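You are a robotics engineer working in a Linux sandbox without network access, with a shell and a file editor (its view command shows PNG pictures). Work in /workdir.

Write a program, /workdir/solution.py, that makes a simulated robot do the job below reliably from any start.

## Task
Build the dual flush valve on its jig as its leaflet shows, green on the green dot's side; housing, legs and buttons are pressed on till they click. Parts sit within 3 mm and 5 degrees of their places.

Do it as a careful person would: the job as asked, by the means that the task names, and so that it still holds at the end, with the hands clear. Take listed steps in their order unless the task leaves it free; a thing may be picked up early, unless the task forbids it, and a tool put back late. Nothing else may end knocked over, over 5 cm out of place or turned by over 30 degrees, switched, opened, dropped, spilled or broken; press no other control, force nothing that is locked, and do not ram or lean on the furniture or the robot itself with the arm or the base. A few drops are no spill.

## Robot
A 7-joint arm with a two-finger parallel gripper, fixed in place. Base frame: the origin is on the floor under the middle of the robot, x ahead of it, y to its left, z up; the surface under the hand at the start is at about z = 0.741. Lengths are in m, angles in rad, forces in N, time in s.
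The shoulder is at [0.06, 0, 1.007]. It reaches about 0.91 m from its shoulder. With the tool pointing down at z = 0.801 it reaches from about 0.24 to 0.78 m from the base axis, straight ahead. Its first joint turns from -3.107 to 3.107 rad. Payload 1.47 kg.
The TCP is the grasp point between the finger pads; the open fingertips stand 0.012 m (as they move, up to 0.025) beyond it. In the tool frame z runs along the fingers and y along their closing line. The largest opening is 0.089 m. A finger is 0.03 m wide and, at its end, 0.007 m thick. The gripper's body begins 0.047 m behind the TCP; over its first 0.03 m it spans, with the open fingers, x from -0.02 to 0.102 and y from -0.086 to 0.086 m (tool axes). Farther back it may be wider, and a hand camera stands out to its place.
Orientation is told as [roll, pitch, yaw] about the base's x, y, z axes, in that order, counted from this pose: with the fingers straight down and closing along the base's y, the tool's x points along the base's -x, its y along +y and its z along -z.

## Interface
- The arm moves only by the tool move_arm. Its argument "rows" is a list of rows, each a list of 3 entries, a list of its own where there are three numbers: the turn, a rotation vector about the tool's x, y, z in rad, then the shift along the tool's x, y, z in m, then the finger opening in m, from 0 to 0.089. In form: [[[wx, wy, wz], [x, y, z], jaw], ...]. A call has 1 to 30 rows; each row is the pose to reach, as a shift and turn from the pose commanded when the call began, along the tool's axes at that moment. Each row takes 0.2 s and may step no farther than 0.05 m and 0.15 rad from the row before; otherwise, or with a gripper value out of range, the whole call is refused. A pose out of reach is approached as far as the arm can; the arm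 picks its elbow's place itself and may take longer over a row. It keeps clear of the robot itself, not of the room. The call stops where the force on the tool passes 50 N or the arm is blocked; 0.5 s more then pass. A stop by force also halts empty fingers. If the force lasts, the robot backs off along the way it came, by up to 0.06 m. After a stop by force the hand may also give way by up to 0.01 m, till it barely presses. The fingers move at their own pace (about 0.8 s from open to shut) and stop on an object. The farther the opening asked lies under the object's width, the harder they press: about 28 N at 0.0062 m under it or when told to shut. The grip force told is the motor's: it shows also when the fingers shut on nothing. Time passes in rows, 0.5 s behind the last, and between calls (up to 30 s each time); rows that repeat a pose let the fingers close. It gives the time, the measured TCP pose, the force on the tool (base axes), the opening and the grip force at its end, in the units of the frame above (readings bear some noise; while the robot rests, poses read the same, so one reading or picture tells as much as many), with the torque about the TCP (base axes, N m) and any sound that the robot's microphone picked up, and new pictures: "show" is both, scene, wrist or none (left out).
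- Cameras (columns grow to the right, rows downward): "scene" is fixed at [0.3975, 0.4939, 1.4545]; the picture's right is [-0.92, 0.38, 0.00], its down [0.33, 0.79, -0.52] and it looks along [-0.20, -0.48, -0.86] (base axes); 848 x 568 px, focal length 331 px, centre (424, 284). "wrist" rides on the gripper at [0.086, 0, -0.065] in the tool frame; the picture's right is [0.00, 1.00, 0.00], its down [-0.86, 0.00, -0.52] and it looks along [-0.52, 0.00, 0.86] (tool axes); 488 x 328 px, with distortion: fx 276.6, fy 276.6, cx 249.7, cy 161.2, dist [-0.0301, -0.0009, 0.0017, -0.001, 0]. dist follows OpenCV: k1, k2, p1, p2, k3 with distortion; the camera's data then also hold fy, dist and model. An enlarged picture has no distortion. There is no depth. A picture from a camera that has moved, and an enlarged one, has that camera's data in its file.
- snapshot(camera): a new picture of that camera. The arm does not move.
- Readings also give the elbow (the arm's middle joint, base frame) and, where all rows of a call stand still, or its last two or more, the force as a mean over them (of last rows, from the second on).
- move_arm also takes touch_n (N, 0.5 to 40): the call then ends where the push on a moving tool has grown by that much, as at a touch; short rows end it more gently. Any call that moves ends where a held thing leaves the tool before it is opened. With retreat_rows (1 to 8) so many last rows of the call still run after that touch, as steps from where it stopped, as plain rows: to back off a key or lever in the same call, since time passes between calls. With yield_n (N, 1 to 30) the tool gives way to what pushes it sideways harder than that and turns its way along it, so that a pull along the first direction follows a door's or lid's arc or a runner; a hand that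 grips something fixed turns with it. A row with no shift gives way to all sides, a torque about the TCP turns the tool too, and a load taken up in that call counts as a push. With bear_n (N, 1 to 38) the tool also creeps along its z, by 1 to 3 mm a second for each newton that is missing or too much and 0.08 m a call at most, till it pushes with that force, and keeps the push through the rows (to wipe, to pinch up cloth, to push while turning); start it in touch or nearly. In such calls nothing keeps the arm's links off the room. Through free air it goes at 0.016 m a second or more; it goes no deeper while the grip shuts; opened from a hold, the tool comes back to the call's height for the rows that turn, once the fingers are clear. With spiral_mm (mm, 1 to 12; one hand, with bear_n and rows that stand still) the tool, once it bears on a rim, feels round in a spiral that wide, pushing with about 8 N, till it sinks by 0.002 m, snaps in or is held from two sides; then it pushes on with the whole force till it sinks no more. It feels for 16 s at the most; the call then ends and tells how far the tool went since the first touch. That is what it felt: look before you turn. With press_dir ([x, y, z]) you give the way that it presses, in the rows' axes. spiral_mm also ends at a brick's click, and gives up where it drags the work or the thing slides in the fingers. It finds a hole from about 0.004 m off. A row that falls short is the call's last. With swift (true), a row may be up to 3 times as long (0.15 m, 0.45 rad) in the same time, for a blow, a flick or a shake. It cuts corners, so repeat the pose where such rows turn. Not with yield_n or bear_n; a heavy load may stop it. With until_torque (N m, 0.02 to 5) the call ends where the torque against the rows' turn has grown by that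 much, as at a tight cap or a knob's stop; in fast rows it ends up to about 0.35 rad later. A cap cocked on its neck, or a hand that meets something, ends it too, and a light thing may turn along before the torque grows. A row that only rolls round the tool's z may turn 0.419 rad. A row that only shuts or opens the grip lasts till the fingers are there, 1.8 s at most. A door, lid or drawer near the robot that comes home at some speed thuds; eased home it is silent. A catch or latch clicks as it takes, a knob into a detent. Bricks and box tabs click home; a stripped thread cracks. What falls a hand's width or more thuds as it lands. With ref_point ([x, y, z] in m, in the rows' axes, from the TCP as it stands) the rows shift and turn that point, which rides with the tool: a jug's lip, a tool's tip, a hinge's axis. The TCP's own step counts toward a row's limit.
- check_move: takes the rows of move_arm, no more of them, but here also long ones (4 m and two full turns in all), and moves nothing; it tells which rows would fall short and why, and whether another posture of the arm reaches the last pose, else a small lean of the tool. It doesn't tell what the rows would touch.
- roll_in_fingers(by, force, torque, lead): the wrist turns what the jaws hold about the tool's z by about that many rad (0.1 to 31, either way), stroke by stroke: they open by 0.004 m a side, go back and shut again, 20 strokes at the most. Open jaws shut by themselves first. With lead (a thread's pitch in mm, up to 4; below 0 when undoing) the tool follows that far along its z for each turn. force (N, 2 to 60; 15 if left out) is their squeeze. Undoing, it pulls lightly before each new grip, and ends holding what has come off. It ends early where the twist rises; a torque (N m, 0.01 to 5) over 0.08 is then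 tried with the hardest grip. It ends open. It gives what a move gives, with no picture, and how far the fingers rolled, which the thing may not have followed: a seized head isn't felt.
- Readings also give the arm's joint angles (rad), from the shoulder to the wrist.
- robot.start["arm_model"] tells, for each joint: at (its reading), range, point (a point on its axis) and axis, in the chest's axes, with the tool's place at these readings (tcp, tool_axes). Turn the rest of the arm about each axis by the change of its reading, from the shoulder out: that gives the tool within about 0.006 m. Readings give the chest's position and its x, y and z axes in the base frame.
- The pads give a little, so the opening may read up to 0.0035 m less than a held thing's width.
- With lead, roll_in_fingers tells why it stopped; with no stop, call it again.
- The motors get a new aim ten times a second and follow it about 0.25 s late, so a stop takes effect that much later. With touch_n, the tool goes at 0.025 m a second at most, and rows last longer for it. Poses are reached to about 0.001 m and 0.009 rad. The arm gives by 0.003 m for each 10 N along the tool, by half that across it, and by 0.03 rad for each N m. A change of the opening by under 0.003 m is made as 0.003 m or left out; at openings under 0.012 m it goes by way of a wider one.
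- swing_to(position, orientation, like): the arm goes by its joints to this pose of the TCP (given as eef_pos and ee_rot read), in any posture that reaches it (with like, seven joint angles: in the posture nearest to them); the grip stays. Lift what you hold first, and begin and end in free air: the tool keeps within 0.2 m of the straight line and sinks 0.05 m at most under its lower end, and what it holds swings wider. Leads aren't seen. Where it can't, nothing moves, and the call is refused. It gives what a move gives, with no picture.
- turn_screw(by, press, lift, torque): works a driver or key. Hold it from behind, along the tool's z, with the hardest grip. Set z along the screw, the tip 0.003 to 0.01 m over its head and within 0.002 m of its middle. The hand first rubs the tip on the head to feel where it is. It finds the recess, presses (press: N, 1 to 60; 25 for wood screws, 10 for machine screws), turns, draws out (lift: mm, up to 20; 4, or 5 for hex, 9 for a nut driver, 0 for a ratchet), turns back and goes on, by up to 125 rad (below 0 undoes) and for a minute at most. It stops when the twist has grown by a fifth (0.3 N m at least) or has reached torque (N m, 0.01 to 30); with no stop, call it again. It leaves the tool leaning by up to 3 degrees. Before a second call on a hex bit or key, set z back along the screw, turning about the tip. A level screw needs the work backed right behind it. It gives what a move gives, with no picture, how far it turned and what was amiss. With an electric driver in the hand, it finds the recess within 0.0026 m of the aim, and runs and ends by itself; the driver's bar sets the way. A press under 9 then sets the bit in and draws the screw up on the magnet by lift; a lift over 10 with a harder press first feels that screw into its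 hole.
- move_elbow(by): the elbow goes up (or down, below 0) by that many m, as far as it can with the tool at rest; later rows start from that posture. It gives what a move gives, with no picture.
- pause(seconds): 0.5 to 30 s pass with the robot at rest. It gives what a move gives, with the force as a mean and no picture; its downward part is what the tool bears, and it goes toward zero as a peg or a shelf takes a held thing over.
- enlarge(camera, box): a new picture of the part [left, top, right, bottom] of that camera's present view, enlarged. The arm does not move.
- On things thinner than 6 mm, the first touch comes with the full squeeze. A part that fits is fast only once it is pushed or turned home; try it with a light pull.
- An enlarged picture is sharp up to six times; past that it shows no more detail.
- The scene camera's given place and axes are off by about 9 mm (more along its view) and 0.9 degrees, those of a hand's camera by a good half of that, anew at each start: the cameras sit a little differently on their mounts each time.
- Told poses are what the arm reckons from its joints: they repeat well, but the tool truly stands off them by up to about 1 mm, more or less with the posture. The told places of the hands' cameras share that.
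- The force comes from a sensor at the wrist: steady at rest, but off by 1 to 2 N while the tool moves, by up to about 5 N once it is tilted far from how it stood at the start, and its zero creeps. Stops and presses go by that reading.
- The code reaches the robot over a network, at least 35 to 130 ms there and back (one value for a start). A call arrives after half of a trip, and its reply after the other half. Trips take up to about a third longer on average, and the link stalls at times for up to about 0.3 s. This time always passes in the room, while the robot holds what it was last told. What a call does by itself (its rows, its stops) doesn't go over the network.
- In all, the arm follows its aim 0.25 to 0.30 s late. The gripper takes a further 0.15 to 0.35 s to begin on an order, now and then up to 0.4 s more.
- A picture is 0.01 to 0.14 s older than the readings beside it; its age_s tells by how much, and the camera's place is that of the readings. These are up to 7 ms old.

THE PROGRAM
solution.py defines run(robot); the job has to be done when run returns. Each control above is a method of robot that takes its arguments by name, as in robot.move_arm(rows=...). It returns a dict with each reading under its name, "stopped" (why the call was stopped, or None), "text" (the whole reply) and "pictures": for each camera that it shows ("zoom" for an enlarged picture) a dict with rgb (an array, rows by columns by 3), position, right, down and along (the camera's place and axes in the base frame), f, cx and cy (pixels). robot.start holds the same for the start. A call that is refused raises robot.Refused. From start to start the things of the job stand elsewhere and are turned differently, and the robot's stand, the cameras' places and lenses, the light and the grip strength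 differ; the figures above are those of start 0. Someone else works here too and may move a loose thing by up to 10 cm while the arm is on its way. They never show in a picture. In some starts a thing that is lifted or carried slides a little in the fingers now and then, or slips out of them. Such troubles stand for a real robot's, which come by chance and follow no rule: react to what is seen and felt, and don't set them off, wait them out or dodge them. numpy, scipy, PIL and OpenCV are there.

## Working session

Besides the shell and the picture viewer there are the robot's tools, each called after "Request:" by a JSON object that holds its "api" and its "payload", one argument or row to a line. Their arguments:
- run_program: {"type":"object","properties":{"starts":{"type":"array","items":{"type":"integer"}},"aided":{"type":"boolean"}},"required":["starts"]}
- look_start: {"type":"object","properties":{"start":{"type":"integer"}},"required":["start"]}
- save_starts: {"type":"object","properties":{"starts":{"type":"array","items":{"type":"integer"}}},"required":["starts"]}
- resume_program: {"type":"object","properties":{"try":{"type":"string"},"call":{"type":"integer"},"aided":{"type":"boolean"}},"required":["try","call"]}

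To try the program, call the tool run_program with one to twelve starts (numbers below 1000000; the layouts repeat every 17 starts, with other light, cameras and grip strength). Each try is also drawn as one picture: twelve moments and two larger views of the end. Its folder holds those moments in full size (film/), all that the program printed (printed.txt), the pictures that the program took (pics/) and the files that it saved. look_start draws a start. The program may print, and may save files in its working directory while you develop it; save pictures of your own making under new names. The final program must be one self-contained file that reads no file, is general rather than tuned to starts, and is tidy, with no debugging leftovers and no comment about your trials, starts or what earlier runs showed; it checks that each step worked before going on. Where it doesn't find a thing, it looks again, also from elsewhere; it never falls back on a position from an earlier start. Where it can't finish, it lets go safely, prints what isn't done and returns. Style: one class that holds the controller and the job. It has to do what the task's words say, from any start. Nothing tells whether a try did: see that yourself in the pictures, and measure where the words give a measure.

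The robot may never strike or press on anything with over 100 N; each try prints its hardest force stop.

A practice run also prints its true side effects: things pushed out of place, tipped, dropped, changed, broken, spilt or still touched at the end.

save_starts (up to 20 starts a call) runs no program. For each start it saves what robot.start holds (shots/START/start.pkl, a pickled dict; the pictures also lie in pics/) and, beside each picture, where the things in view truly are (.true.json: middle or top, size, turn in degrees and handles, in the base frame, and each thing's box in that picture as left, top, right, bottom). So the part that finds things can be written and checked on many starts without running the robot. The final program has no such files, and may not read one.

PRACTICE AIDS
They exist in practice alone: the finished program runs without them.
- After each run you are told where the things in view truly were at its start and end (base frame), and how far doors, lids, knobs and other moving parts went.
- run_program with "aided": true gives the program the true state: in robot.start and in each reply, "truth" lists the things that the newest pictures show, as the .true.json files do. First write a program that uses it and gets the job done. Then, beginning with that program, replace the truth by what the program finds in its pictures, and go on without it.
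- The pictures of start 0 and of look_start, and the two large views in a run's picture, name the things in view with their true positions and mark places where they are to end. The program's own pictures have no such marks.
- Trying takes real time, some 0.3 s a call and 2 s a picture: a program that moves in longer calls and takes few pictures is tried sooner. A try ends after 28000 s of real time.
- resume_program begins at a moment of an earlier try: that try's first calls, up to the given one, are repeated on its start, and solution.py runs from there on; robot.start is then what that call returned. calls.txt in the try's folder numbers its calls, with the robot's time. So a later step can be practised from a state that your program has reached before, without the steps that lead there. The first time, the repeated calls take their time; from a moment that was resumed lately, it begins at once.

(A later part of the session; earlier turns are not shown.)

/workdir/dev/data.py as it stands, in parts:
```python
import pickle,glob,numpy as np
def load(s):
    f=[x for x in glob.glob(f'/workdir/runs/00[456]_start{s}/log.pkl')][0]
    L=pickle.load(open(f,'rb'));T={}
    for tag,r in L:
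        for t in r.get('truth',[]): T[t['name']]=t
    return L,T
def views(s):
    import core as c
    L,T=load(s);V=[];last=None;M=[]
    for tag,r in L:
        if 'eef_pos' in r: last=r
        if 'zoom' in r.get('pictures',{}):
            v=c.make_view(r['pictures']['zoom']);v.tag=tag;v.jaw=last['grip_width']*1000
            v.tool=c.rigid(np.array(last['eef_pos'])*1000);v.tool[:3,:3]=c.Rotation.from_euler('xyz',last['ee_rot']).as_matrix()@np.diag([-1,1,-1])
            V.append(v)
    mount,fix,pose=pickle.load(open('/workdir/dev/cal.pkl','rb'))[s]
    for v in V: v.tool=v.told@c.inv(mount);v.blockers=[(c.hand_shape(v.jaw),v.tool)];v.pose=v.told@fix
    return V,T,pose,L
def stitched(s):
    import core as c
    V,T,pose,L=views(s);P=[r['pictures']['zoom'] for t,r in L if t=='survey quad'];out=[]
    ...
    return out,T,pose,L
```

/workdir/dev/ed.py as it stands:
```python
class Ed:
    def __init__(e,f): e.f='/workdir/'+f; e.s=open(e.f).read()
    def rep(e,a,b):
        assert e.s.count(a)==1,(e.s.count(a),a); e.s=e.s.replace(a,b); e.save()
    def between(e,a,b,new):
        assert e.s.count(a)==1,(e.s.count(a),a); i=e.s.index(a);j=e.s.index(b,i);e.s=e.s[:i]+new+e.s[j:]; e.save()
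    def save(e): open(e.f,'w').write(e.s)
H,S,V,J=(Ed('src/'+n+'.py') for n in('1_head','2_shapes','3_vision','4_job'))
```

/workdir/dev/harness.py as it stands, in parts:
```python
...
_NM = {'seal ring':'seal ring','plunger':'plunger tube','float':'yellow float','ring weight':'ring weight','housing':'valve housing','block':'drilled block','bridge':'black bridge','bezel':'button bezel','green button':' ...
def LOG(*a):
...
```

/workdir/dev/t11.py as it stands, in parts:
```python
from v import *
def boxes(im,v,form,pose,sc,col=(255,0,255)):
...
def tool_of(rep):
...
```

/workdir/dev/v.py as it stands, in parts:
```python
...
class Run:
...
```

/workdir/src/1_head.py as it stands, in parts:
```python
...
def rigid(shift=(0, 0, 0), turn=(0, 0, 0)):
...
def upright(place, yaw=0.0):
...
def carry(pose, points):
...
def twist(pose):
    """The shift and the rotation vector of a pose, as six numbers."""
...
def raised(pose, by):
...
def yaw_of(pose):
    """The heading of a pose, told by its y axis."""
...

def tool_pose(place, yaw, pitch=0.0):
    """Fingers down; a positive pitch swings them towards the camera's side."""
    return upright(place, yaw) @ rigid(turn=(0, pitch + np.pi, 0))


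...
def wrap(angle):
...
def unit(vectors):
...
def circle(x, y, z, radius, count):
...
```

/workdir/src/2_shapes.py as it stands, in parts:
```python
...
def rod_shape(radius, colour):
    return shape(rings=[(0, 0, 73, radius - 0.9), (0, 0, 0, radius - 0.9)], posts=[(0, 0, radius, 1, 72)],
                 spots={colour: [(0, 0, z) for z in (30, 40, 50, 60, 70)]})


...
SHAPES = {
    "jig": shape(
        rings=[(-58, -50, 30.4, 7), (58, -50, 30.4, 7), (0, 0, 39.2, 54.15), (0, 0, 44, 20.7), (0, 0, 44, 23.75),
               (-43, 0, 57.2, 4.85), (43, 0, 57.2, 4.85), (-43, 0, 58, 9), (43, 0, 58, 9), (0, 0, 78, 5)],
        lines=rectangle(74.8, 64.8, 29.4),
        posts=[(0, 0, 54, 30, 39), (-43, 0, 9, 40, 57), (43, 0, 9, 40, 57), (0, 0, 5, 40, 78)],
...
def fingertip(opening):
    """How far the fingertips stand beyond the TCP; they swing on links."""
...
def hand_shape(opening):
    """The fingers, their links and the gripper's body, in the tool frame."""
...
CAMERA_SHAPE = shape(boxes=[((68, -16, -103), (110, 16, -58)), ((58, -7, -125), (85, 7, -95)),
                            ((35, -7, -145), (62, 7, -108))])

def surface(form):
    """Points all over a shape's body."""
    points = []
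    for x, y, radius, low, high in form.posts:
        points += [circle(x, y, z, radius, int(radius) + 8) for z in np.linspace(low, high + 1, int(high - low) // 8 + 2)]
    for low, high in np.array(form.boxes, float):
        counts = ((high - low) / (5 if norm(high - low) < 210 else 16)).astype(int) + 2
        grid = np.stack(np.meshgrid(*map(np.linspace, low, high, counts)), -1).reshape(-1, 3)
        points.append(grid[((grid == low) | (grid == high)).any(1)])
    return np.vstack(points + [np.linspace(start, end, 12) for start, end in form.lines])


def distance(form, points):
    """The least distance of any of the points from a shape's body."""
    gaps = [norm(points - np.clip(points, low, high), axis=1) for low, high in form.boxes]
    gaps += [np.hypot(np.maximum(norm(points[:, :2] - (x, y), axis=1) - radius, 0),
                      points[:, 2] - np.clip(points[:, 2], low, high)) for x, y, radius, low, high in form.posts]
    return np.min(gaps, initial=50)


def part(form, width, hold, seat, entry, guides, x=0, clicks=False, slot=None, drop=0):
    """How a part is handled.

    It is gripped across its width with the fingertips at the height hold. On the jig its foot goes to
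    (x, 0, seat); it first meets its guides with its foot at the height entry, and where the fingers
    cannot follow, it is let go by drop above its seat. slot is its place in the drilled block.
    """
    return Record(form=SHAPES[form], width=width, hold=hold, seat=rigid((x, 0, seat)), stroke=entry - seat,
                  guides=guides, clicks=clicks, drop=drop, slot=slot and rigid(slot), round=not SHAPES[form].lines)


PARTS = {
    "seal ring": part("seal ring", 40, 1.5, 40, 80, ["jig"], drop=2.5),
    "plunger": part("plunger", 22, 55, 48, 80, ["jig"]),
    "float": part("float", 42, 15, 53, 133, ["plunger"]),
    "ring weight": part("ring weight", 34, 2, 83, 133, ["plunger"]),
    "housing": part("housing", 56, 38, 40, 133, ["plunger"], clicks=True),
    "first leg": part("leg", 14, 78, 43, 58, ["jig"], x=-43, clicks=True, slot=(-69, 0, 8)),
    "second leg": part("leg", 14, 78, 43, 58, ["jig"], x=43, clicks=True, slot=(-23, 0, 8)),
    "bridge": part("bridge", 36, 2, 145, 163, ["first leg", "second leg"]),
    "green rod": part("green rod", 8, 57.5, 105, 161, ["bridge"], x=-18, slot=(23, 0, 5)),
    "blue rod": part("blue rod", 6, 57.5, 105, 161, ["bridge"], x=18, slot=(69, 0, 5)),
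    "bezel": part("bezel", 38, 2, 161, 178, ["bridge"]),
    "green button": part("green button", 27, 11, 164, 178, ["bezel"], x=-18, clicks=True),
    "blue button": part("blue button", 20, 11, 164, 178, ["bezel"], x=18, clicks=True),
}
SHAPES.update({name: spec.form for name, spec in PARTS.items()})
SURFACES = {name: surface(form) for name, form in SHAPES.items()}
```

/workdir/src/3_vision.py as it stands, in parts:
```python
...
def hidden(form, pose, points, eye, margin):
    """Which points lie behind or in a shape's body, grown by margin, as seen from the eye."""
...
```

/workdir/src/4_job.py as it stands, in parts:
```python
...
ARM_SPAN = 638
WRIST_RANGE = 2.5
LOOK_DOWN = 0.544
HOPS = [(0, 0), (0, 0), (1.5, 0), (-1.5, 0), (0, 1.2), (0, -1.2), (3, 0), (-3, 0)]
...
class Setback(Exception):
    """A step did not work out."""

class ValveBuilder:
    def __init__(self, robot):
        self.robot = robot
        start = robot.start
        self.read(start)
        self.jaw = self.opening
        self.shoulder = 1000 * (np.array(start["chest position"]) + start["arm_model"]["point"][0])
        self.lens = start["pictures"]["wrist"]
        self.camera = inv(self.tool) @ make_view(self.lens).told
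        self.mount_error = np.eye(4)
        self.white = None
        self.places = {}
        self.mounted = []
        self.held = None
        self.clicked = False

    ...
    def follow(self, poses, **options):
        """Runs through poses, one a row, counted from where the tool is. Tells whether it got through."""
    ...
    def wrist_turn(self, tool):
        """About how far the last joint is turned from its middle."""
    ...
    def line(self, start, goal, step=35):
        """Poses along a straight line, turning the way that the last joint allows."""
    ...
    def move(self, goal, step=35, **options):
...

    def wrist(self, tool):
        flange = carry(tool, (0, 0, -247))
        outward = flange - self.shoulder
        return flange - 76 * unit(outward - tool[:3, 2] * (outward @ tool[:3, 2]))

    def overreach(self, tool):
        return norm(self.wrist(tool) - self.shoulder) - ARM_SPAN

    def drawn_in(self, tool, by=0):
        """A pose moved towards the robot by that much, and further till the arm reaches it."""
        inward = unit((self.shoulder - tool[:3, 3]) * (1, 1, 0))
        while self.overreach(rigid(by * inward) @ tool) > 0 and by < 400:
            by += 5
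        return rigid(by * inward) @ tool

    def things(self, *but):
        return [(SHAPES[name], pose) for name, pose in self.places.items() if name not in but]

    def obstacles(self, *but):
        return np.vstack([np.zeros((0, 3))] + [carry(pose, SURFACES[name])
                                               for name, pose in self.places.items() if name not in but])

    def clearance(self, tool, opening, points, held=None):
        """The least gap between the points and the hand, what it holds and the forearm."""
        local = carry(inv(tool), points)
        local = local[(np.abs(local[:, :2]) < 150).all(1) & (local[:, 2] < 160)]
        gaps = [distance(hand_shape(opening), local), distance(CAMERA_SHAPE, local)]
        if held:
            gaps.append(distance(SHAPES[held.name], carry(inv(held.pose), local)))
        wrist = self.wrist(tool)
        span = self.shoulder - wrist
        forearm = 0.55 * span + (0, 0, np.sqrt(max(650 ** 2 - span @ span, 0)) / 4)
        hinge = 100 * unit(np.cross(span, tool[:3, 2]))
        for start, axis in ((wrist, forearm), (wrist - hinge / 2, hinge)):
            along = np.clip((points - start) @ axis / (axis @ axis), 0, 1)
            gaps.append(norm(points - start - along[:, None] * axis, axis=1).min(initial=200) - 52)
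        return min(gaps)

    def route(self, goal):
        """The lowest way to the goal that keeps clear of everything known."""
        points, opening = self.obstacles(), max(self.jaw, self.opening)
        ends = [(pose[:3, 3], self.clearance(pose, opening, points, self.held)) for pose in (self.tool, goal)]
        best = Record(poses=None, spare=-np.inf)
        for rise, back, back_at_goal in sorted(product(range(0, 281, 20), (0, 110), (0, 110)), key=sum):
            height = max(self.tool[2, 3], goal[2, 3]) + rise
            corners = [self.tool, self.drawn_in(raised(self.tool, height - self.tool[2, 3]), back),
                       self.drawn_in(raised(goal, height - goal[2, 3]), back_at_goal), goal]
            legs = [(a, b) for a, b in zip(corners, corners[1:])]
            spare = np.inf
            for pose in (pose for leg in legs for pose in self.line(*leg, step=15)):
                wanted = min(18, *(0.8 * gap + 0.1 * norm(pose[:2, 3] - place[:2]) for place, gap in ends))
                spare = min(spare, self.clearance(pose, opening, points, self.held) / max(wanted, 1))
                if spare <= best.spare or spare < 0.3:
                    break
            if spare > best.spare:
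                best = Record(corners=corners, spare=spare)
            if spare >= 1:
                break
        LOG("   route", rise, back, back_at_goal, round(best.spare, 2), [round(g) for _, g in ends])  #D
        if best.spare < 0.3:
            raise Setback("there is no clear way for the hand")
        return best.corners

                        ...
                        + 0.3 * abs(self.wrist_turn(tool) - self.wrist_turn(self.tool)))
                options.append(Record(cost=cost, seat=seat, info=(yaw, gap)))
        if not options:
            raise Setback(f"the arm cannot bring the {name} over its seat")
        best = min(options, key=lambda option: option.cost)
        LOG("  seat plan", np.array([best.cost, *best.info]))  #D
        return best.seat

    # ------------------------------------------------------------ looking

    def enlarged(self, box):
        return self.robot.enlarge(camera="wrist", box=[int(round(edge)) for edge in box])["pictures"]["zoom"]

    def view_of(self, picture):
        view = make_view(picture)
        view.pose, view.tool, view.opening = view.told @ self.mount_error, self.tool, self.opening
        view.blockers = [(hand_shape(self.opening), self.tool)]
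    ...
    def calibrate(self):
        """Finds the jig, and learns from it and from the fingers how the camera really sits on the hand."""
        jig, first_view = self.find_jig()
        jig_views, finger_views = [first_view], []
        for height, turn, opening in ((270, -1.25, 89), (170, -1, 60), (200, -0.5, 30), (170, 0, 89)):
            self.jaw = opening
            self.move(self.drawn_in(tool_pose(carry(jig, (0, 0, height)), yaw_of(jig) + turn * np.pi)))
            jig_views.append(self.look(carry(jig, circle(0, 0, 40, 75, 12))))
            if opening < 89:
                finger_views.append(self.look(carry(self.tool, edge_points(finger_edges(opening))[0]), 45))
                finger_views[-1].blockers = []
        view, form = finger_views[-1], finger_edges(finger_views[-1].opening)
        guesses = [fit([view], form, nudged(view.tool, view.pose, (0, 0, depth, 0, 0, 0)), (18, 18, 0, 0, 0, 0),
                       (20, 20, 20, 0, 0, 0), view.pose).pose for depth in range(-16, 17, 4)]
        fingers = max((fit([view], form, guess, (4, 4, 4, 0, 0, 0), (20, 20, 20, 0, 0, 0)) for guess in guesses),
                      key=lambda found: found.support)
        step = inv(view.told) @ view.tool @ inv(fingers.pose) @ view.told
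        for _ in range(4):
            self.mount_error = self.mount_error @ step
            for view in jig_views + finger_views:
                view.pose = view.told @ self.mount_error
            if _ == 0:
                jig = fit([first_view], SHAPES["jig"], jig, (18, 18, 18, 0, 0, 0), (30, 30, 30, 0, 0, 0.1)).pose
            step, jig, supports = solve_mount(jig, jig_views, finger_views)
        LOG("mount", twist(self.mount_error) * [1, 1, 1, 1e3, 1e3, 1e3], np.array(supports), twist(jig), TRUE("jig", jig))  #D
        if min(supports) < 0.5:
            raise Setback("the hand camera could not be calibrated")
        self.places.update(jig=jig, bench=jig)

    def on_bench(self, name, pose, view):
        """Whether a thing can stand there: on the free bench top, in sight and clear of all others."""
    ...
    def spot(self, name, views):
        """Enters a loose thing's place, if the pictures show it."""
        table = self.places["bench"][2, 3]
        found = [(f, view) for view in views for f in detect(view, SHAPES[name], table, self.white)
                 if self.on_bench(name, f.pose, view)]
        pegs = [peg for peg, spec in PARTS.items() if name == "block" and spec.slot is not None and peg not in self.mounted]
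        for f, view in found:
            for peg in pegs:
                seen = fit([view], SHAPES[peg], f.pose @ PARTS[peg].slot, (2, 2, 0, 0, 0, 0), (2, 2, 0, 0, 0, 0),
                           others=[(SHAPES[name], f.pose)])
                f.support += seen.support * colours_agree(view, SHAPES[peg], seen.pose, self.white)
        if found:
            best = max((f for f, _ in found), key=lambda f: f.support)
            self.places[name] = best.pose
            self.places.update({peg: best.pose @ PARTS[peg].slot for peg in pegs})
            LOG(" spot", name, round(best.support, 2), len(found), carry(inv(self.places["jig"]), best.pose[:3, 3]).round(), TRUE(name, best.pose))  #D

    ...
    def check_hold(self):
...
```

```bash
cd /workdir/dev; cp -r ../src /workdir/dev/src_ctx2; python3 - <<'E'
from ed import *
S.rep("""rings=[(0, 0, 73, radius - 0.9), (0, 0, 0, radius - 0.9)], posts=[(0, 0, radius, 1, 72)],
                 spots""",
"""rings=[(0, 0, 73, radius - 1), (0, 0, 1, radius), (0, 0, 0, radius - 1)],
                 posts=[(0, 0, radius, 1, 72)], spots""")
S.between("def surface(form):","def distance",'''def surface(form):
    """Points all over a shape's body."""
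    points = [circle(*ring, 12) for ring in form.rings] + [np.linspace(*line, 12) for line in form.lines]
    for x, y, radius, low, high in form.posts:
        points += [circle(x, y, z, radius, int(radius) + 8) for z in np.linspace(low, high, int(high - low) // 8 + 2)]
        points += [circle(x, y, high, inner, int(inner) + 4) for inner in np.arange(6, radius - 4, 8)]
    for low, high in np.array(form.boxes, float):
        counts = ((high - low) / (5 if norm(high - low) < 210 else 16)).astype(int) + 2
        grid = np.stack(np.meshgrid(*map(np.linspace, low, high, counts)), -1).reshape(-1, 3)
        points.append(grid[((grid == low) | (grid == high)).any(1)])
    return np.vstack(points)


def box_corners(boxes):
    return np.array([corner for box in boxes for corner in product(*zip(*box))], float)


''')
S.between("def part(form","PARTS = {",'''def part(form, width, top, hold, seat, entry, guides, x=0, clicks=False, slot=None, drop=0, reversible=False):
    """How a part is handled.

    It is gripped across its width with the fingertips at the height hold. On the jig its foot goes to
    (x, 0, seat); it first meets its guides with its foot at the height entry, and where the fingers
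    cannot follow, it is let go by drop above its seat. slot is its place in the drilled block.
    """
    return Record(form=SHAPES[form], width=width, top=top, hold=hold, seat=rigid((x, 0, seat)), stroke=entry - seat,
                  guides=guides, clicks=clicks, slot=slot and rigid(slot), drop=drop, reversible=reversible,
                  peg=slot is not None, round=not SHAPES[form].lines, middle=rigid((0, 0, top / 2)))


''')
S.between("PARTS = {","SHAPES.update",'''PARTS = {
    "seal ring": part("seal ring", 40, 8, 1.5, 40, 80, ["jig"], drop=2.5, reversible=True),
    "plunger": part("plunger", 22, 85, 55, 48, 80, ["jig"]),
    "float": part("float", 42, 30, 15, 53, 133, ["plunger"], reversible=True),
    "ring weight": part("ring weight", 34, 12, 2, 83, 133, ["plunger"], reversible=True),
    "housing": part("housing", 56, 65, 38, 40, 133, ["plunger"], clicks=True),
    "first leg": part("leg", 14, 120, 78, 43, 58, ["jig"], x=-43, clicks=True, slot=(-69, 0, 8)),
    "second leg": part("leg", 14, 120, 78, 43, 58, ["jig"], x=43, clicks=True, slot=(-23, 0, 8)),
    "bridge": part("bridge", 36, 16, 2, 145, 163, ["first leg", "second leg"]),
    "green rod": part("green rod", 8, 73, 57.5, 105, 161, ["bridge"], x=-18, slot=(23, 0, 5), reversible=True),
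    "blue rod": part("blue rod", 6, 73, 57.5, 105, 161, ["bridge"], x=18, slot=(69, 0, 5), reversible=True),
    "bezel": part("bezel", 38, 13, 2, 161, 178, ["bridge"]),
    "green button": part("green button", 27, 24, 11, 168, 178, ["bezel"], x=-18, clicks=True),
    "blue button": part("blue button", 20, 24, 11, 168, 178, ["bezel"], x=18, clicks=True),
}
''')
S.rep('''SURFACES = {name: surface(form) for name, form in SHAPES.items()}

''','''SURFACES = {name: surface(form) for name, form in SHAPES.items()}
HAND_CORNERS = box_corners(CAMERA_SHAPE.boxes + hand_shape(0).boxes[-3:])


def turned_over(spec, pose):
    return pose @ rigid((0, 0, spec.top), (0, np.pi, 0))


def stances(spec):
    """The ways that a part can be set down by fingers that close along y.

    Each comes with the width to grip and the quarter turns that it is short of standing upright.
    """
    for on_side, quarters in product([0] if spec.round else [0, 1], range(4)):
        pose = rigid(turn=(0, quarters * np.pi / 2, 0)) @ rigid(turn=(on_side * np.pi / 2, 0, 0))
        yield Record(pose=pose, width=spec.top if on_side else spec.width,
                     short=1 if quarters % 2 else 2 if quarters or on_side else 0)

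''')
H.rep('''def tool_pose(''','''def tilt_of(pose):
    return np.arccos(np.clip(pose[2, 2], -1, 1))


def lowest(pose, points):
    return carry(pose, points)[:, 2].min()


def tool_pose(''')
J.between("    def wrist(self, tool):","    def drawn_in",'''    def wrist(self, tool):
        flange = carry(tool, (0, 0, -247))
        outward = flange - self.shoulder
        return flange - 76 * unit(outward - tool[:3, 2] * (outward @ tool[:3, 2]))

    def forearm(self, wrist):
        """The way from the wrist to the elbow, which the arm keeps up."""
        span = self.shoulder - wrist
        upward = unit(np.cross(span, np.cross((0, 0, 1), span)))
        return 0.56 * span + upward * np.sqrt(max(650 ** 2 - span @ span, 0)) / 2

    def overreach(self, tool):
        return norm(self.wrist(tool) - self.shoulder) - ARM_SPAN

    def reaches(self, tool):
        """Whether the arm can take a pose with all its joints well inside their ranges."""
        wrist = self.wrist(tool)
        span = self.shoulder - wrist
        bend = np.cross(unit(self.forearm(wrist)), tool[:3, 2]) @ unit(np.cross((0, 0, 1), span))
        return (norm(span) < ARM_SPAN and norm(span[:2]) > 130 and bend > 0.45
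                and abs(self.wrist_turn(tool)) < WRIST_RANGE)

''')
J.between("    def clearance(self","    # ------------------------------------------------------------ looking",'''    def clearance(self, tool, opening, points, held=None):
        """The least gap that the hand, what it holds and the forearm keep from the points and the bench top."""
        local = carry(inv(tool), points)
        local = local[(np.abs(local[:, :2]) < 150).all(1) & (local[:, 2] < 160)]
        wrist = self.wrist(tool)
        gaps = [distance(hand_shape(opening), local), distance(CAMERA_SHAPE, local),
                min(lowest(tool, HAND_CORNERS) - 4, wrist[2] - 60) - self.table]
        if held:
            gaps += [distance(SHAPES[held.name], carry(inv(held.pose), local)),
                     lowest(tool @ held.pose, SURFACES[held.name]) - self.table]
        hinge = 100 * unit(np.cross(self.shoulder - wrist, tool[:3, 2]))
        for start, axis in ((wrist, self.forearm(wrist)), (wrist - hinge / 2, hinge)):
            along = np.clip((points - start) @ axis / (axis @ axis), 0, 1)
            gaps.append(norm(points - start - along[:, None] * axis, axis=1).min(initial=200) - 52)
        return min(gaps)

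    def route(self, start, goal):
        """The corners of the lowest way between two poses that keeps clear of everything known."""
        points, opening = self.obstacles(), max(self.jaw, self.opening)
        ends = [(pose[:3, 3], self.clearance(pose, opening, points, self.held)) for pose in (start, goal)]
        best = Record(spare=-np.inf)
        for rise, back, back_at_goal in sorted(product(range(0, 281, 20), (0, 110), (0, 110)), key=sum):
            height = max(start[2, 3], goal[2, 3]) + rise
            corners = [start, self.drawn_in(raised(start, height - start[2, 3]), back),
                       self.drawn_in(raised(goal, height - goal[2, 3]), back_at_goal), goal]
            spare = np.inf
            for pose in (pose for leg in zip(corners, corners[1:]) for pose in self.line(*leg, step=15)):
                wanted = min(18, *(0.8 * gap + 0.1 * norm(pose[:2, 3] - place[:2]) for place, gap in ends))
                spare = min(spare, (self.clearance(pose, opening, points, self.held) - wanted) / max(wanted, 2))
                if spare <= best.spare or spare < -0.7:
                    break
            if spare > best.spare:
                best = Record(corners=corners, spare=spare)
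            if spare >= 0:
                break
        LOG("   route", rise, back, back_at_goal, round(best.spare, 2), [round(g) for _, g in ends])  #D
        if best.spare < -0.7:
            raise Setback("there is no clear way for the hand")
        return best.corners[1:]

    def travel(self, *goals):
        corners, poses = [self.tool], []
        for goal in goals:
            corners += self.route(corners[-1], goal)
        for start, end in zip(corners, corners[1:]):
            if not np.allclose(start, end):
                poses += self.line(start, end, 25 if self.held else 35) + [end]
        arrived = self.follow(poses)
        self.check_hold()
        if not arrived:
            raise Setback("the arm was stopped on its way")
        if norm(self.tool[:3, 3] - goals[-1][:3, 3]) > 2:
            self.move(goals[-1])

    def grip_at(self, name, pose, stance, side, pitch, hold):
        """The tool pose that has the pads as near a part's middle as the fingertips allow.

        They stay clear of what the part lies on now, and by hold above its foot once it is in the stance,
        where the hand has the given pitch. Gives None if the pads would then miss the part.
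        """
        spec, upended = PARTS[name], pose @ inv(stance.pose)
        tip = fingertip(stance.width)
        tips = list(product((-14, 14), (-stance.width / 2 - 12, stance.width / 2 + 12), [tip]))
        tool = tool_pose((stance.pose @ spec.middle)[:3, 3], side, pitch) @ rigid((0, 0, 15 - tip))
        foot = lowest(stance.pose, SURFACES[name])
        tool = raised(tool, max(foot + hold - lowest(tool, tips), 0))
        if lowest(tool, HAND_CORNERS) < foot + 8:
            return None
        tool = upended @ tool
        tool = raised(tool, max(max(lowest(pose, SURFACES[name]), self.table) + 0.7 - lowest(tool, tips), 0))
        x, _, z = carry(inv(tool) @ pose, np.linspace((0, 0, 1), (0, 0, spec.top - 1), 100)).T
        return tool if np.minimum(tip - z, 15 - np.abs(x)).max() > 1.2 else None

    def plan_grip(self, name):
        """How a part is best gripped, so that it can be set upright, or nearer to upright.

        Far, cramped or fallen parts call for a leaning hand. An oblong part may be gripped askew: it then
        turns into line as the fingers close.
        """
        spec, pose = PARTS[name], self.places[name]
        standing = tilt_of(pose) < 0.1
        ends = [pose, turned_over(spec, pose)] if spec.reversible and not standing else [pose]
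        spins = np.arange(-12, 12) if spec.round else np.arange(-3, 4) if standing else np.zeros(1)
        holds = [spec.hold] if standing else spec.hold - np.array([15, 27, 39]) if spec.peg else [1.5]
        options = []
        for end, spin, stance in product(ends, spins * np.pi / 12, stances(spec)):
            skew = 0 if spec.round else spin
            turned = end @ upright((0, 0, 0), spin + np.arctan2(end[2, 1], end[2, 0]) * (spec.round and not standing))
            for side, pitch in product((0, np.pi), np.arange(-9, 10) * 0.112):
                tool = turned @ inv(stance.pose) @ tool_pose((0, 0, 0), side, pitch)
                leans = np.array([np.pi - tilt_of(tool), abs(pitch)])
                if leans[0] < 1.05 and not (standing and stance.short):
                    cost = (8 * (leans + leans ** 2).sum() - 2.5 * pitch + 12 * abs(skew) + 30 * abs(tool[2, 1])
                            + abs(abs(self.wrist_turn(tool)) - np.pi / 2) + 70 * stance.short)
                    options += [(cost + (14 - play) / 4 + (holds[0] - hold) / 6, turned, skew, stance, side, pitch, hold, play)
                                for hold, play in product(holds, (14, 6))]
        points, others = self.obstacles(name), self.things(name)
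        body = carry(pose, SURFACES[name])
        points = points[points[:, 2] > body[:, 2].min() + 1]
        best = Record(cost=np.inf)
        for cost, turned, skew, stance, side, pitch, hold, play in sorted(options, key=lambda option: option[0]):
            if cost > best.cost:
                break
            tool = self.grip_at(name, turned, stance, side, pitch, hold)
            opening = (stance.width + 32 * abs(np.sin(skew))) / np.cos(skew) + play
            if tool is None or opening > 89 or not self.reaches(tool):
                continue
            lift = 26 if spec.peg and standing else 8
            gap = min(self.clearance(raised(tool, up), opening, points) for up in (0, lift))
            if abs(skew) > 0.1:
                gap = min(gap, distance(spec.form, carry(inv(turned), points)))
            if gap < 1 or cost + 1.5 * max(12 - gap, 0) > best.cost or self.overreach(raised(tool, lift)) > 0:
                continue
            eye = (tool @ self.camera)[:3, 3]
            cost += 15 * np.any([hidden(*thing, body[::5], eye, -1) for thing in others], 0).mean()
            rise = body[:, 2].max() + 14 - lowest(tool, box_corners(hand_shape(opening).boxes[:1]))
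            for way_out in (0, 0, rise), rise * tool[:3, 2] / tool[2, 2]:
                above = rigid(way_out) @ tool
                room = min(gap, *(self.clearance(at, opening, points) for at in self.line(tool, above, 12)))
                if room > 1 and cost + 1.5 * max(12 - room, 0) < best.cost - 0.01 and self.reaches(above):
                    best = Record(cost=cost + 1.5 * max(12 - room, 0), tool=tool, above=above, lift=lift,
                                  opening=opening, turned=turned, stance=stance)
                    best.info = (pitch, self.wrist_turn(tool), room, skew, play, norm(way_out[:2]), stance.short, np.pi - tilt_of(tool))  #D
        if best.cost == np.inf:
            raise Setback(f"the hand cannot get at the {name}")
        LOG("  grip plan", np.array([best.cost, *best.info]))  #D
        return best

    def plan_seat(self, name):
        """The held part's pose on the jig, turned so that the hand has the most room."""
        spec, jig, points = PARTS[name], self.places["jig"], self.obstacles()
        if not spec.round:
            return spec.seat
        options = []
        for yaw in np.arange(16) * np.pi / 8:
            seat = spec.seat @ upright((0, 0, 0), yaw - yaw_of(inv(self.held.pose)))
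            tools = [raised(jig @ seat @ inv(self.held.pose), up) for up in (self.let_go_height() + 6, spec.stroke + 30)]
            if all(map(self.reaches, tools)):
                gap = min(self.clearance(tool, spec.width + 8, points) for tool in tools)
                cost = (3 * max(5 - gap, 0) + 4 * abs(np.sin(yaw)) + 0.1 * np.cos(yaw) * spec.seat[0, 3]
                        + 0.3 * abs(self.wrist_turn(tools[0]) - self.wrist_turn(self.tool)))
                options.append(Record(cost=cost, seat=seat))
                options[-1].info = (yaw, gap)  #D
        if not options:
            raise Setback(f"the arm cannot bring the {name} over its seat")
        best = min(options, key=lambda option: option.cost)
        LOG("  seat plan", np.array([best.cost, *best.info]))  #D
        return best.seat

    def let_go_height(self):
        """How far above its seat the held part has to be let go, as the fingers cannot follow it further."""
        spec = PARTS[self.held.name]
        tips = lowest(inv(self.held.pose), [(x, 0, fingertip(self.opening)) for x in (-15, 15)])
        return spec.stroke + 3 - tips if spec.peg and tips < spec.stroke else spec.drop

''')
J.rep('''        self.white = None
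''','''        self.white = self.table = None
''')
J.rep('''        self.places.update(jig=jig, bench=jig)
''','''        self.places.update(jig=jig, bench=jig)
        self.table = jig[2, 3]
''')
J.rep('''        table = self.places["bench"][2, 3]
''','')
J.rep("SHAPES[name], table, self.white","SHAPES[name], self.table, self.white")
J.rep("spec.slot is not None and peg","spec.peg and peg")
E
cat > t9.py <<'E'
# offline planner test on true layouts
import core
from core import *
from data import *
import sys,time,os
def world(s):
    if not os.path.exists(f'/workdir/dev/w{s}.pkl'):
        L,T=load(s);pickle.dump((L[0][1],T),open(f'/workdir/dev/w{s}.pkl','wb'))
    st,T=pickle.load(open(f'/workdir/dev/w{s}.pkl','rb'));b=ValveBuilder(Record(start=st))
    for n,tn in core._NM.items():
        t=T[tn];b.places[n]=upright(np.r_[t['centre'][:2],t['foot_top_z'][0]]*1000,np.radians(t['yaw']))
    b.places['bench']=b.places['jig'];b.table=b.places['jig'][2,3]
    for n,sp in PARTS.items():
        if sp.slot is not None: b.places[n]=b.places['block']@sp.slot
    return b
if __name__=='__main__':
  for s in map(int,sys.argv[1:]) if sys.argv[1:] else range(17):
    b=world(s);o=[];t0=time.time();jig=b.places['jig']
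    b.tool=tool_pose(carry(jig,(0,0,250)),yaw_of(jig));b.last_joint=0
    for n,sp in PARTS.items():
        try:
            g=b.plan_grip(n);b.jaw=b.opening=g.opening
            c=b.route(b.tool,g.above)
            b.held=Record(name=n,pose=inv(g.tool)@g.turned);b.places.pop(n);b.tool=raised(g.tool,g.lift) if g.info[5]<1 else g.above;b.jaw=b.opening=sp.width
            seat=b.plan_seat(n);t=jig@seat@inv(b.held.pose);c=b.route(b.tool,raised(t,sp.stroke+30))
            gap=b.clearance(raised(t,6),sp.width+8,b.obstacles());ok=b.reaches(t) and b.reaches(raised(t,sp.stroke+30))
            if g.info[0] or g.info[2]<9 or abs(g.info[3])>.1 or gap<1 or not ok: o.append(f'{n}: p{g.info[0]:.2f} w{g.info[1]:.1f} gap{g.info[2]:.0f} k{g.info[3]:.1f} o{g.info[4]} a{g.info[5]:.0f} sg{gap:.0f}'+' UNREACH'*(not ok))
            b.tool=raised(t,sp.top-sp.hold+10)
        except Setback as e: o.append(f'{n}: !!{e} {carry(inv(jig),b.places.get(n,b.tool)[:3,3]).round()}')
        b.held=None;b.places[n]=jig@sp.seat
    print(s,'%.0fs'%(time.time()-t0),'; '.join(o))
E
python3 t9.py
```

```text
0 28s bridge: p0.34 w-0.2 gap11 k0.8 o6 a6 sg25; green button: p-0.34 w-2.1 gap14 k0.0 o14 a9 sg11
1 19s green button: p0.45 w0.4 gap50 k0.0 o14 a0 sg11
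2 18s bridge: p0.45 w-0.9 gap13 k0.3 o14 a0 sg25
3 18s 
4 26s bezel: p0.11 w-2.3 gap50 k0.0 o14 a0 sg10; blue button: !!the hand cannot get at the blue button [106. 209.   0.]
5 21s 
6 22s green button: p0.11 w-1.8 gap50 k0.0 o14 a0 sg11
7 15s plunger: p0.11 w-1.5 gap50 k0.0 o14 a0 sg34; green rod: p0.11 w-1.2 gap24 k0.0 o14 a0 sg7; blue rod: p0.22 w-0.9 gap39 k0.0 o14 a0 sg7
8 20s blue button: p0.45 w0.6 gap39 k0.0 o14 a0 sg10
9 21s bridge: p0.00 w0.3 gap2 k0.0 o6 a0 sg25; bezel: p0.00 w2.3 gap24 k-0.5 o14 a0 sg10
10 24s first leg: p-0.34 w-2.4 gap12 k0.0 o14 a0 sg16
11 22s bridge: p0.11 w-0.5 gap11 k0.0 o14 a0 sg26; blue button: p0.45 w-0.1 gap11 k0.0 o14 a13 sg10
12 24s bridge: p0.34 w-0.5 gap34 k0.0 o14 a0 sg25; green button: p-0.56 w-2.4 gap14 k0.0 o14 a17 sg10
13 17s first leg: p0.11 w1.5 gap20 k0.0 o14 a0 sg20; second leg: p0.11 w-1.1 gap27 k0.0 o14 a0 sg19; bridge: p0.34 w-0.5 gap8 k0.5 o14 a0 sg25; green rod: p0.11 w-1.0 gap24 k0.0 o14 a0 sg7; blue rod: p0.22 w-0.9 gap39 k0.0 o14 a0 sg7
14 20s bezel: p-0.11 w-1.5 gap13 k0.0 o14 a0 sg10
15 19s 
16 25s first leg: p0.45 w0.7 gap3 k0.0 o14 a26 sg22; second leg: p-0.22 w-2.4 gap17 k0.0 o14 a0 sg16; blue button: p0.11 w1.7 gap50 k0.0 o14 a0 sg11
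```

```bash
cd /workdir/dev; cat > t14.py <<'E'
from t9 import *
s=int(sys.argv[1]);name=sys.argv[2];b=world(s);jig=b.places['jig']
for n,sp in PARTS.items():
    if n==name: break
    b.places[n]=jig@sp.seat
spec,pose=PARTS[name],b.places[name];print(carry(inv(jig),b.shoulder),carry(inv(jig),b.places['leaflet'][:3,3]),twist(inv(jig)@pose))
R=[];st=next(stances(spec))
for pitch,turn in product(np.arange(-5,10)*.112,np.arange(48)*np.pi/24):
    if not spec.round and abs(np.sin(turn))>.72: continue
    tool=b.grip_at(name,pose@upright((0,0,0),turn),st,0,pitch,spec.hold)
    if tool is None: continue
    g=min((b.clearance(raised(tool,u),spec.width+6,carry(p,SURFACES[n])),n,u) for n,p in b.places.items() if n!=name for u in (0,26 if spec.peg else 8))
    if b.overreach(tool)<15: R.append((g[0],pitch,b.wrist_turn(tool),wrap(yaw_of(tool)-yaw_of(jig)),b.overreach(tool),b.reaches(tool),g[1],g[2]))
for p in np.arange(-5,10)*.112:
    x='; '.join('%.0f p%.2f w%.2f y%.2f o%.0f r%d %s %.0f'%r for r in sorted([r for r in R if abs(r[1]-p)<.01],reverse=True)[:3] if r[0]>0)
    if x: print(x)
E
python3 t14.py 4 'blue button'; python3 t14.py 9 bridge; python3 t14.py 16 'first leg'
```

```text
[  33.79 -495.18  276.9 ] [-184.58  184.75    0.  ] [105.66 209.28   0.     0.     0.     3.11]
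7 p-0.56 w-2.81 y1.80 o-120 r0 block 0; 6 p-0.56 w-2.68 y1.93 o-113 r0 bench 8; 1 p-0.56 w-2.55 y2.06 o-105 r0 bench 8
0 p1.01 w0.60 y-1.08 o-139 r0 bench 8
[   1.41 -506.29  257.  ] [-160.51  190.21    0.  ] [113.84 -14.85   0.     0.     0.    -1.5 ]
4 p-0.56 w-2.05 y2.43 o-257 r0 jig 0; 4 p-0.56 w-2.45 y2.03 o-299 r0 jig 0; 4 p-0.56 w-2.58 y1.90 o-309 r0 jig 0
5 p-0.45 w-2.05 y2.43 o-251 r1 jig 0; 4 p-0.45 w-2.19 y2.30 o-264 r0 jig 0; 4 p-0.45 w-2.32 y2.16 o-275 r0 jig 0
5 p-0.34 w-2.06 y2.43 o-243 r1 jig 8; 5 p-0.34 w-2.19 y2.30 o-253 r1 jig 8; 4 p-0.34 w-0.49 y-2.29 o-130 r1 jig 8
6 p-0.22 w-2.06 y2.43 o-234 r1 jig 0; 5 p-0.22 w-0.49 y-2.29 o-157 r1 jig 0; 5 p-0.22 w-2.19 y2.30 o-240 r1 jig 0
6 p-0.11 w-2.06 y2.43 o-222 r1 jig 0; 5 p-0.11 w1.08 y-0.72 o-195 r1 jig 0; 4 p-0.11 w-2.19 y2.30 o-226 r1 jig 0
6 p0.00 w1.08 y-0.72 o-210 r1 jig 0; 6 p0.00 w-2.06 y2.43 o-210 r1 jig 0; 4 p0.00 w0.95 y-0.85 o-210 r1 jig 0
6 p0.11 w1.08 y-0.72 o-222 r1 jig 0; 5 p0.11 w-2.06 y2.43 o-195 r1 jig 0; 4 p0.11 w0.95 y-0.85 o-226 r1 jig 0
6 p0.22 w1.08 y-0.72 o-234 r1 jig 0; 5 p0.22 w2.65 y0.86 o-157 r0 jig 0; 5 p0.22 w0.95 y-0.85 o-240 r1 jig 0
5 p0.34 w1.09 y-0.72 o-243 r1 jig 8; 5 p0.34 w0.95 y-0.85 o-253 r1 jig 8; 4 p0.34 w2.65 y0.86 o-130 r0 jig 8
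5 p0.45 w1.09 y-0.72 o-251 r1 jig 0; 4 p0.45 w0.96 y-0.85 o-264 r0 jig 0; 4 p0.45 w0.82 y-0.98 o-275 r0 jig 0
4 p0.56 w1.09 y-0.72 o-257 r0 jig 0; 4 p0.56 w0.69 y-1.11 o-299 r0 jig 0; 4 p0.56 w2.91 y1.12 o-65 r0 jig 0
5 p0.67 w0.56 y-1.24 o-321 r0 jig 0; 5 p0.67 w3.04 y1.25 o-34 r0 jig 0; 4 p0.67 w1.09 y-0.72 o-260 r0 jig 8
5 p0.78 w3.04 y1.25 o-7 r0 jig 0; 5 p0.78 w0.56 y-1.24 o-330 r0 jig 0; 4 p0.78 w1.09 y-0.72 o-261 r0 jig 0
3 p0.90 w1.09 y-0.72 o-260 r0 block 0; 2 p0.90 w2.79 y0.99 o8 r0 block 0; 2 p0.90 w0.70 y-1.11 o-322 r0 block 0
[  32.74 -489.69  268.  ] [-152.03  198.79    0.  ] [110.48 181.95   8.     0.     0.    -0.47]
7 p-0.56 w3.05 y1.36 o-162 r0 second leg 0; 5 p-0.56 w2.91 y1.23 o-159 r0 leaflet 0; 4 p-0.56 w-3.10 y1.49 o-162 r0 second leg 0
5 p-0.45 w3.05 y1.36 o-140 r0 leaflet 0; 4 p-0.45 w-3.10 y1.49 o-140 r0 second leg 0; 3 p-0.45 w-2.45 y2.15 o-114 r1 bench 0
4 p-0.34 w-3.10 y1.49 o-115 r0 second leg 0; 3 p-0.34 w-2.58 y2.02 o-102 r0 bench 0; 2 p-0.34 w-2.71 y1.88 o-107 r0 second leg 0
2 p-0.22 w-2.71 y1.88 o-83 r0 bench 0; 2 p-0.22 w-2.97 y1.62 o-88 r0 second leg 0; 2 p-0.22 w-2.84 y1.75 o-86 r0 second leg 0
1 p-0.11 w-2.84 y1.75 o-59 r0 bench 0
3 p0.45 w0.70 y-0.99 o-114 r1 bench 0; 3 p0.45 w0.56 y-1.13 o-123 r1 second leg 0
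7 p0.56 w-0.09 y-1.78 o-162 r0 second leg 0; 5 p0.56 w-0.23 y-1.91 o-159 r0 leaflet 0; 4 p0.56 w0.04 y-1.65 o-162 r0 second leg 0
7 p0.67 w-0.10 y-1.78 o-181 r0 second leg 0; 6 p0.67 w-0.23 y-1.91 o-178 r0 leaflet 0; 4 p0.67 w0.04 y-1.65 o-181 r0 second leg 0
7 p0.78 w-0.10 y-1.78 o-195 r0 second leg 0; 6 p0.78 w-0.23 y-1.91 o-192 r0 leaflet 0; 3 p0.78 w0.04 y-1.65 o-196 r0 second leg 0
7 p0.90 w-0.10 y-1.78 o-205 r0 second leg 0; 6 p0.90 w-0.23 y-1.91 o-203 r0 leaflet 0; 3 p0.90 w0.04 y-1.65 o-206 r0 second leg 0
8 p1.01 w-0.10 y-1.78 o-210 r0 second leg 0; 6 p1.01 w-0.23 y-1.91 o-209 r0 leaflet 0; 4 p1.01 w0.04 y-1.65 o-211 r0 second leg 0
```

```bash
cd /workdir/dev; cat > t16.py <<'E'
from t11 import *
for run in sys.argv[1:]:
    r=Run(run);st=dict(r.calls[0][2]);st['pictures']={'wrist':{**st['pictures']['wrist'],'rgb':cv2.imdecode(st['pictures']['wrist']['rgb'],1)}};b=ValveBuilder(Record(start=st));R=[]
    for n,(c,kw,rep) in enumerate(r.calls):
        if c!='move_arm': continue
        T=tool_of(rep);q=np.array(rep['joint angles']);w=b.wrist(T);span=b.shoulder-w;left=unit(np.cross((0,0,1),span));f=-unit(b.forearm(w));f=Rotation.from_rotvec(-.22*left).apply(f)
        x,y,z=f@T[:3,:3]
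        R.append([n,np.pi-tilt_of(T),q[2],q[4],q[5],np.arccos(z),-q[6],b.wrist_turn(T),np.arctan2(y,x)])
    R=np.array(R);print(run,'q3',R[:,2].min(),R[:,2].max(),'err simple',np.abs(R[:,7]-R[:,6]).max(),'hinge',np.abs(R[:,8]-R[:,6]).max(),'q6',np.abs(R[:,4]-R[:,5]).max())
    print(R[np.argsort(-np.abs(R[:,7]-R[:,6]))[:2]]);print(R[np.argsort(R[:,4])[:1]])
E
python3 t16.py 011_start1 011_start2 011_start3 011_start6
```

```text
011_start1 q3 -0.796 0.651 err simple 0.5953678951507251 hinge 0.595036270967702 q6 0.25154626296316795
[[ 1.    0.   -0.8  -0.56  1.69  1.44  2.4   3.    3.  ]
 [88.    0.    0.58 -0.42  0.64  0.55  1.32  1.62  1.62]]
[[195.     0.01   0.04  -0.02   0.56   0.51  -0.24  -0.23  -0.22]]
011_start2 q3 -0.562 0.674 err simple 0.3146257636187537 hinge 0.30288576399199996 q6 0.09441872837506798
[[36.    0.01  0.54 -0.44  0.59  0.5   1.29  1.6   1.59]
 [35.    0.01  0.54 -0.44  0.59  0.5   1.29  1.6   1.59]]
[[82.    0.    0.41 -0.28  0.52  0.44  1.44  1.64  1.64]]
011_start3 q3 -0.038 1.084 err simple 0.55565727054846 hinge 0.555594366779212 q6 0.28756799742080463
[[184.     0.54   0.55   0.7    1.16   0.87   0.56   0.01   0.01]
 [143.     0.55   0.46   0.57   1.07   0.86   0.46   0.     0.  ]]
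[[83.    0.    0.06 -0.03  0.52  0.46 -1.7  -1.68 -1.67]]
011_start6 q3 0.197 2.719 err simple 0.5961454906683387 hinge 0.6029710412135789 q6 0.3357137526218599
[[ 99.     0.54   2.57  -0.75   1.19   0.86  -0.6   -0.    -0.02]
 [204.     0.01   1.64   0.85   1.2    0.86  -1.02  -1.62  -1.62]]
[[276.     0.     0.74  -0.03   0.4    0.26   0.17   0.19   0.18]]
```

```bash
cd /workdir/dev; python3 - <<'E'
from ed import *
J.between("    def reaches(self, tool):","    def drawn_in",'''    def strain(self, tool):
        """A cost for how near a pose brings the wrist to its limits; it is infinite out of reach."""
        wrist, turn = self.wrist(tool), abs(self.wrist_turn(tool))
        span = self.shoulder - wrist
        bend = np.cross(unit(self.forearm(wrist)), tool[:3, 2]) @ unit(np.cross((0, 0, 1), span))
        if norm(span) > ARM_SPAN or norm(span[:2]) < 130 or bend < 0.25 or turn > 2.9:
            return np.inf
        return 20 * (max(turn - 2.4, 0) + max(0.45 - bend, 0))

''')
J.rep("WRIST_RANGE = 2.5\n","")
J.rep('''            if tool is None or opening > 89 or not self.reaches(tool):
                continue
''','''            if tool is None or opening > 89 or cost + self.strain(tool) >= best.cost:
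                continue
''')
J.rep('''                if room > 1 and cost + 1.5 * max(12 - room, 0) < best.cost - 0.01 and self.reaches(above):
                    best = Record(cost=cost + 1.5 * max(12 - room, 0), tool=tool, above=above, lift=lift,
                                  opening=opening, turned=turned, stance=stance)
''','''                total = cost + crampedness(room) + max(self.strain(tool), self.strain(above))
                if total < best.cost - 0.5:
                    best = Record(cost=total, tool=tool, above=above, lift=lift, opening=opening, turned=turned,
                                  stance=stance)
''')
J.rep("if gap < 1 or cost + 1.5 * max(12 - gap, 0) > best.cost or","if cost + crampedness(gap) >= best.cost or")
J.between("            if all(map(self.reaches, tools)):","                options[-1].info",'''            strain = max(map(self.strain, tools))
            if strain < np.inf:
                gap = min(self.clearance(tool, spec.width + 8, points) for tool in tools)
                cost = (strain + 3 * max(5 - gap, 0) + 4 * abs(np.sin(yaw)) + 0.1 * np.cos(yaw) * spec.seat[0, 3]
                        + 0.3 * abs(self.wrist_turn(tools[0]) - self.wrist_turn(self.tool)))
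                options.append(Record(cost=cost, seat=seat))
''')
J.rep('''class ValveBuilder:
''','''def crampedness(gap):
    """A cost for leaving little room."""
    return 1.2 * max(12 - gap, 0) + 2.5 * max(5 - gap, 0) if gap > 1 else np.inf


class ValveBuilder:
''')
E
sed -i 's/ok=b.reaches(t) and b.reaches(raised(t,sp.stroke+30))/ok=b.strain(t)+b.strain(raised(t,sp.stroke+30))<1/' t9.py; sed -i 's/b.reaches(tool)/min(b.strain(tool),99)/' t14.py;  python3 t9.py 0 4 9 16 12
```

```text
0 28s bridge: p0.34 w-0.2 gap11 k0.8 o6 a6 sg25; green button: p-0.34 w-2.1 gap14 k0.0 o14 a9 sg11; blue button: p0.00 w2.4 gap9 k0.0 o14 a0 sg11
4 28s blue button: p-0.56 w-2.8 gap7 k0.0 o14 a17 sg10
9 23s bridge: p0.00 w0.3 gap2 k0.0 o6 a0 sg25; bezel: p0.11 w-0.3 gap10 k0.0 o14 a0 sg10
16 28s first leg: p0.56 w-0.1 gap7 k0.0 o6 a0 sg22; second leg: p-0.11 w-2.4 gap10 k0.0 o14 a0 sg17
12 24s bridge: p0.34 w-0.5 gap34 k0.0 o14 a0 sg25; green button: p-0.56 w-2.4 gap12 k0.0 o14 a0 sg10
```

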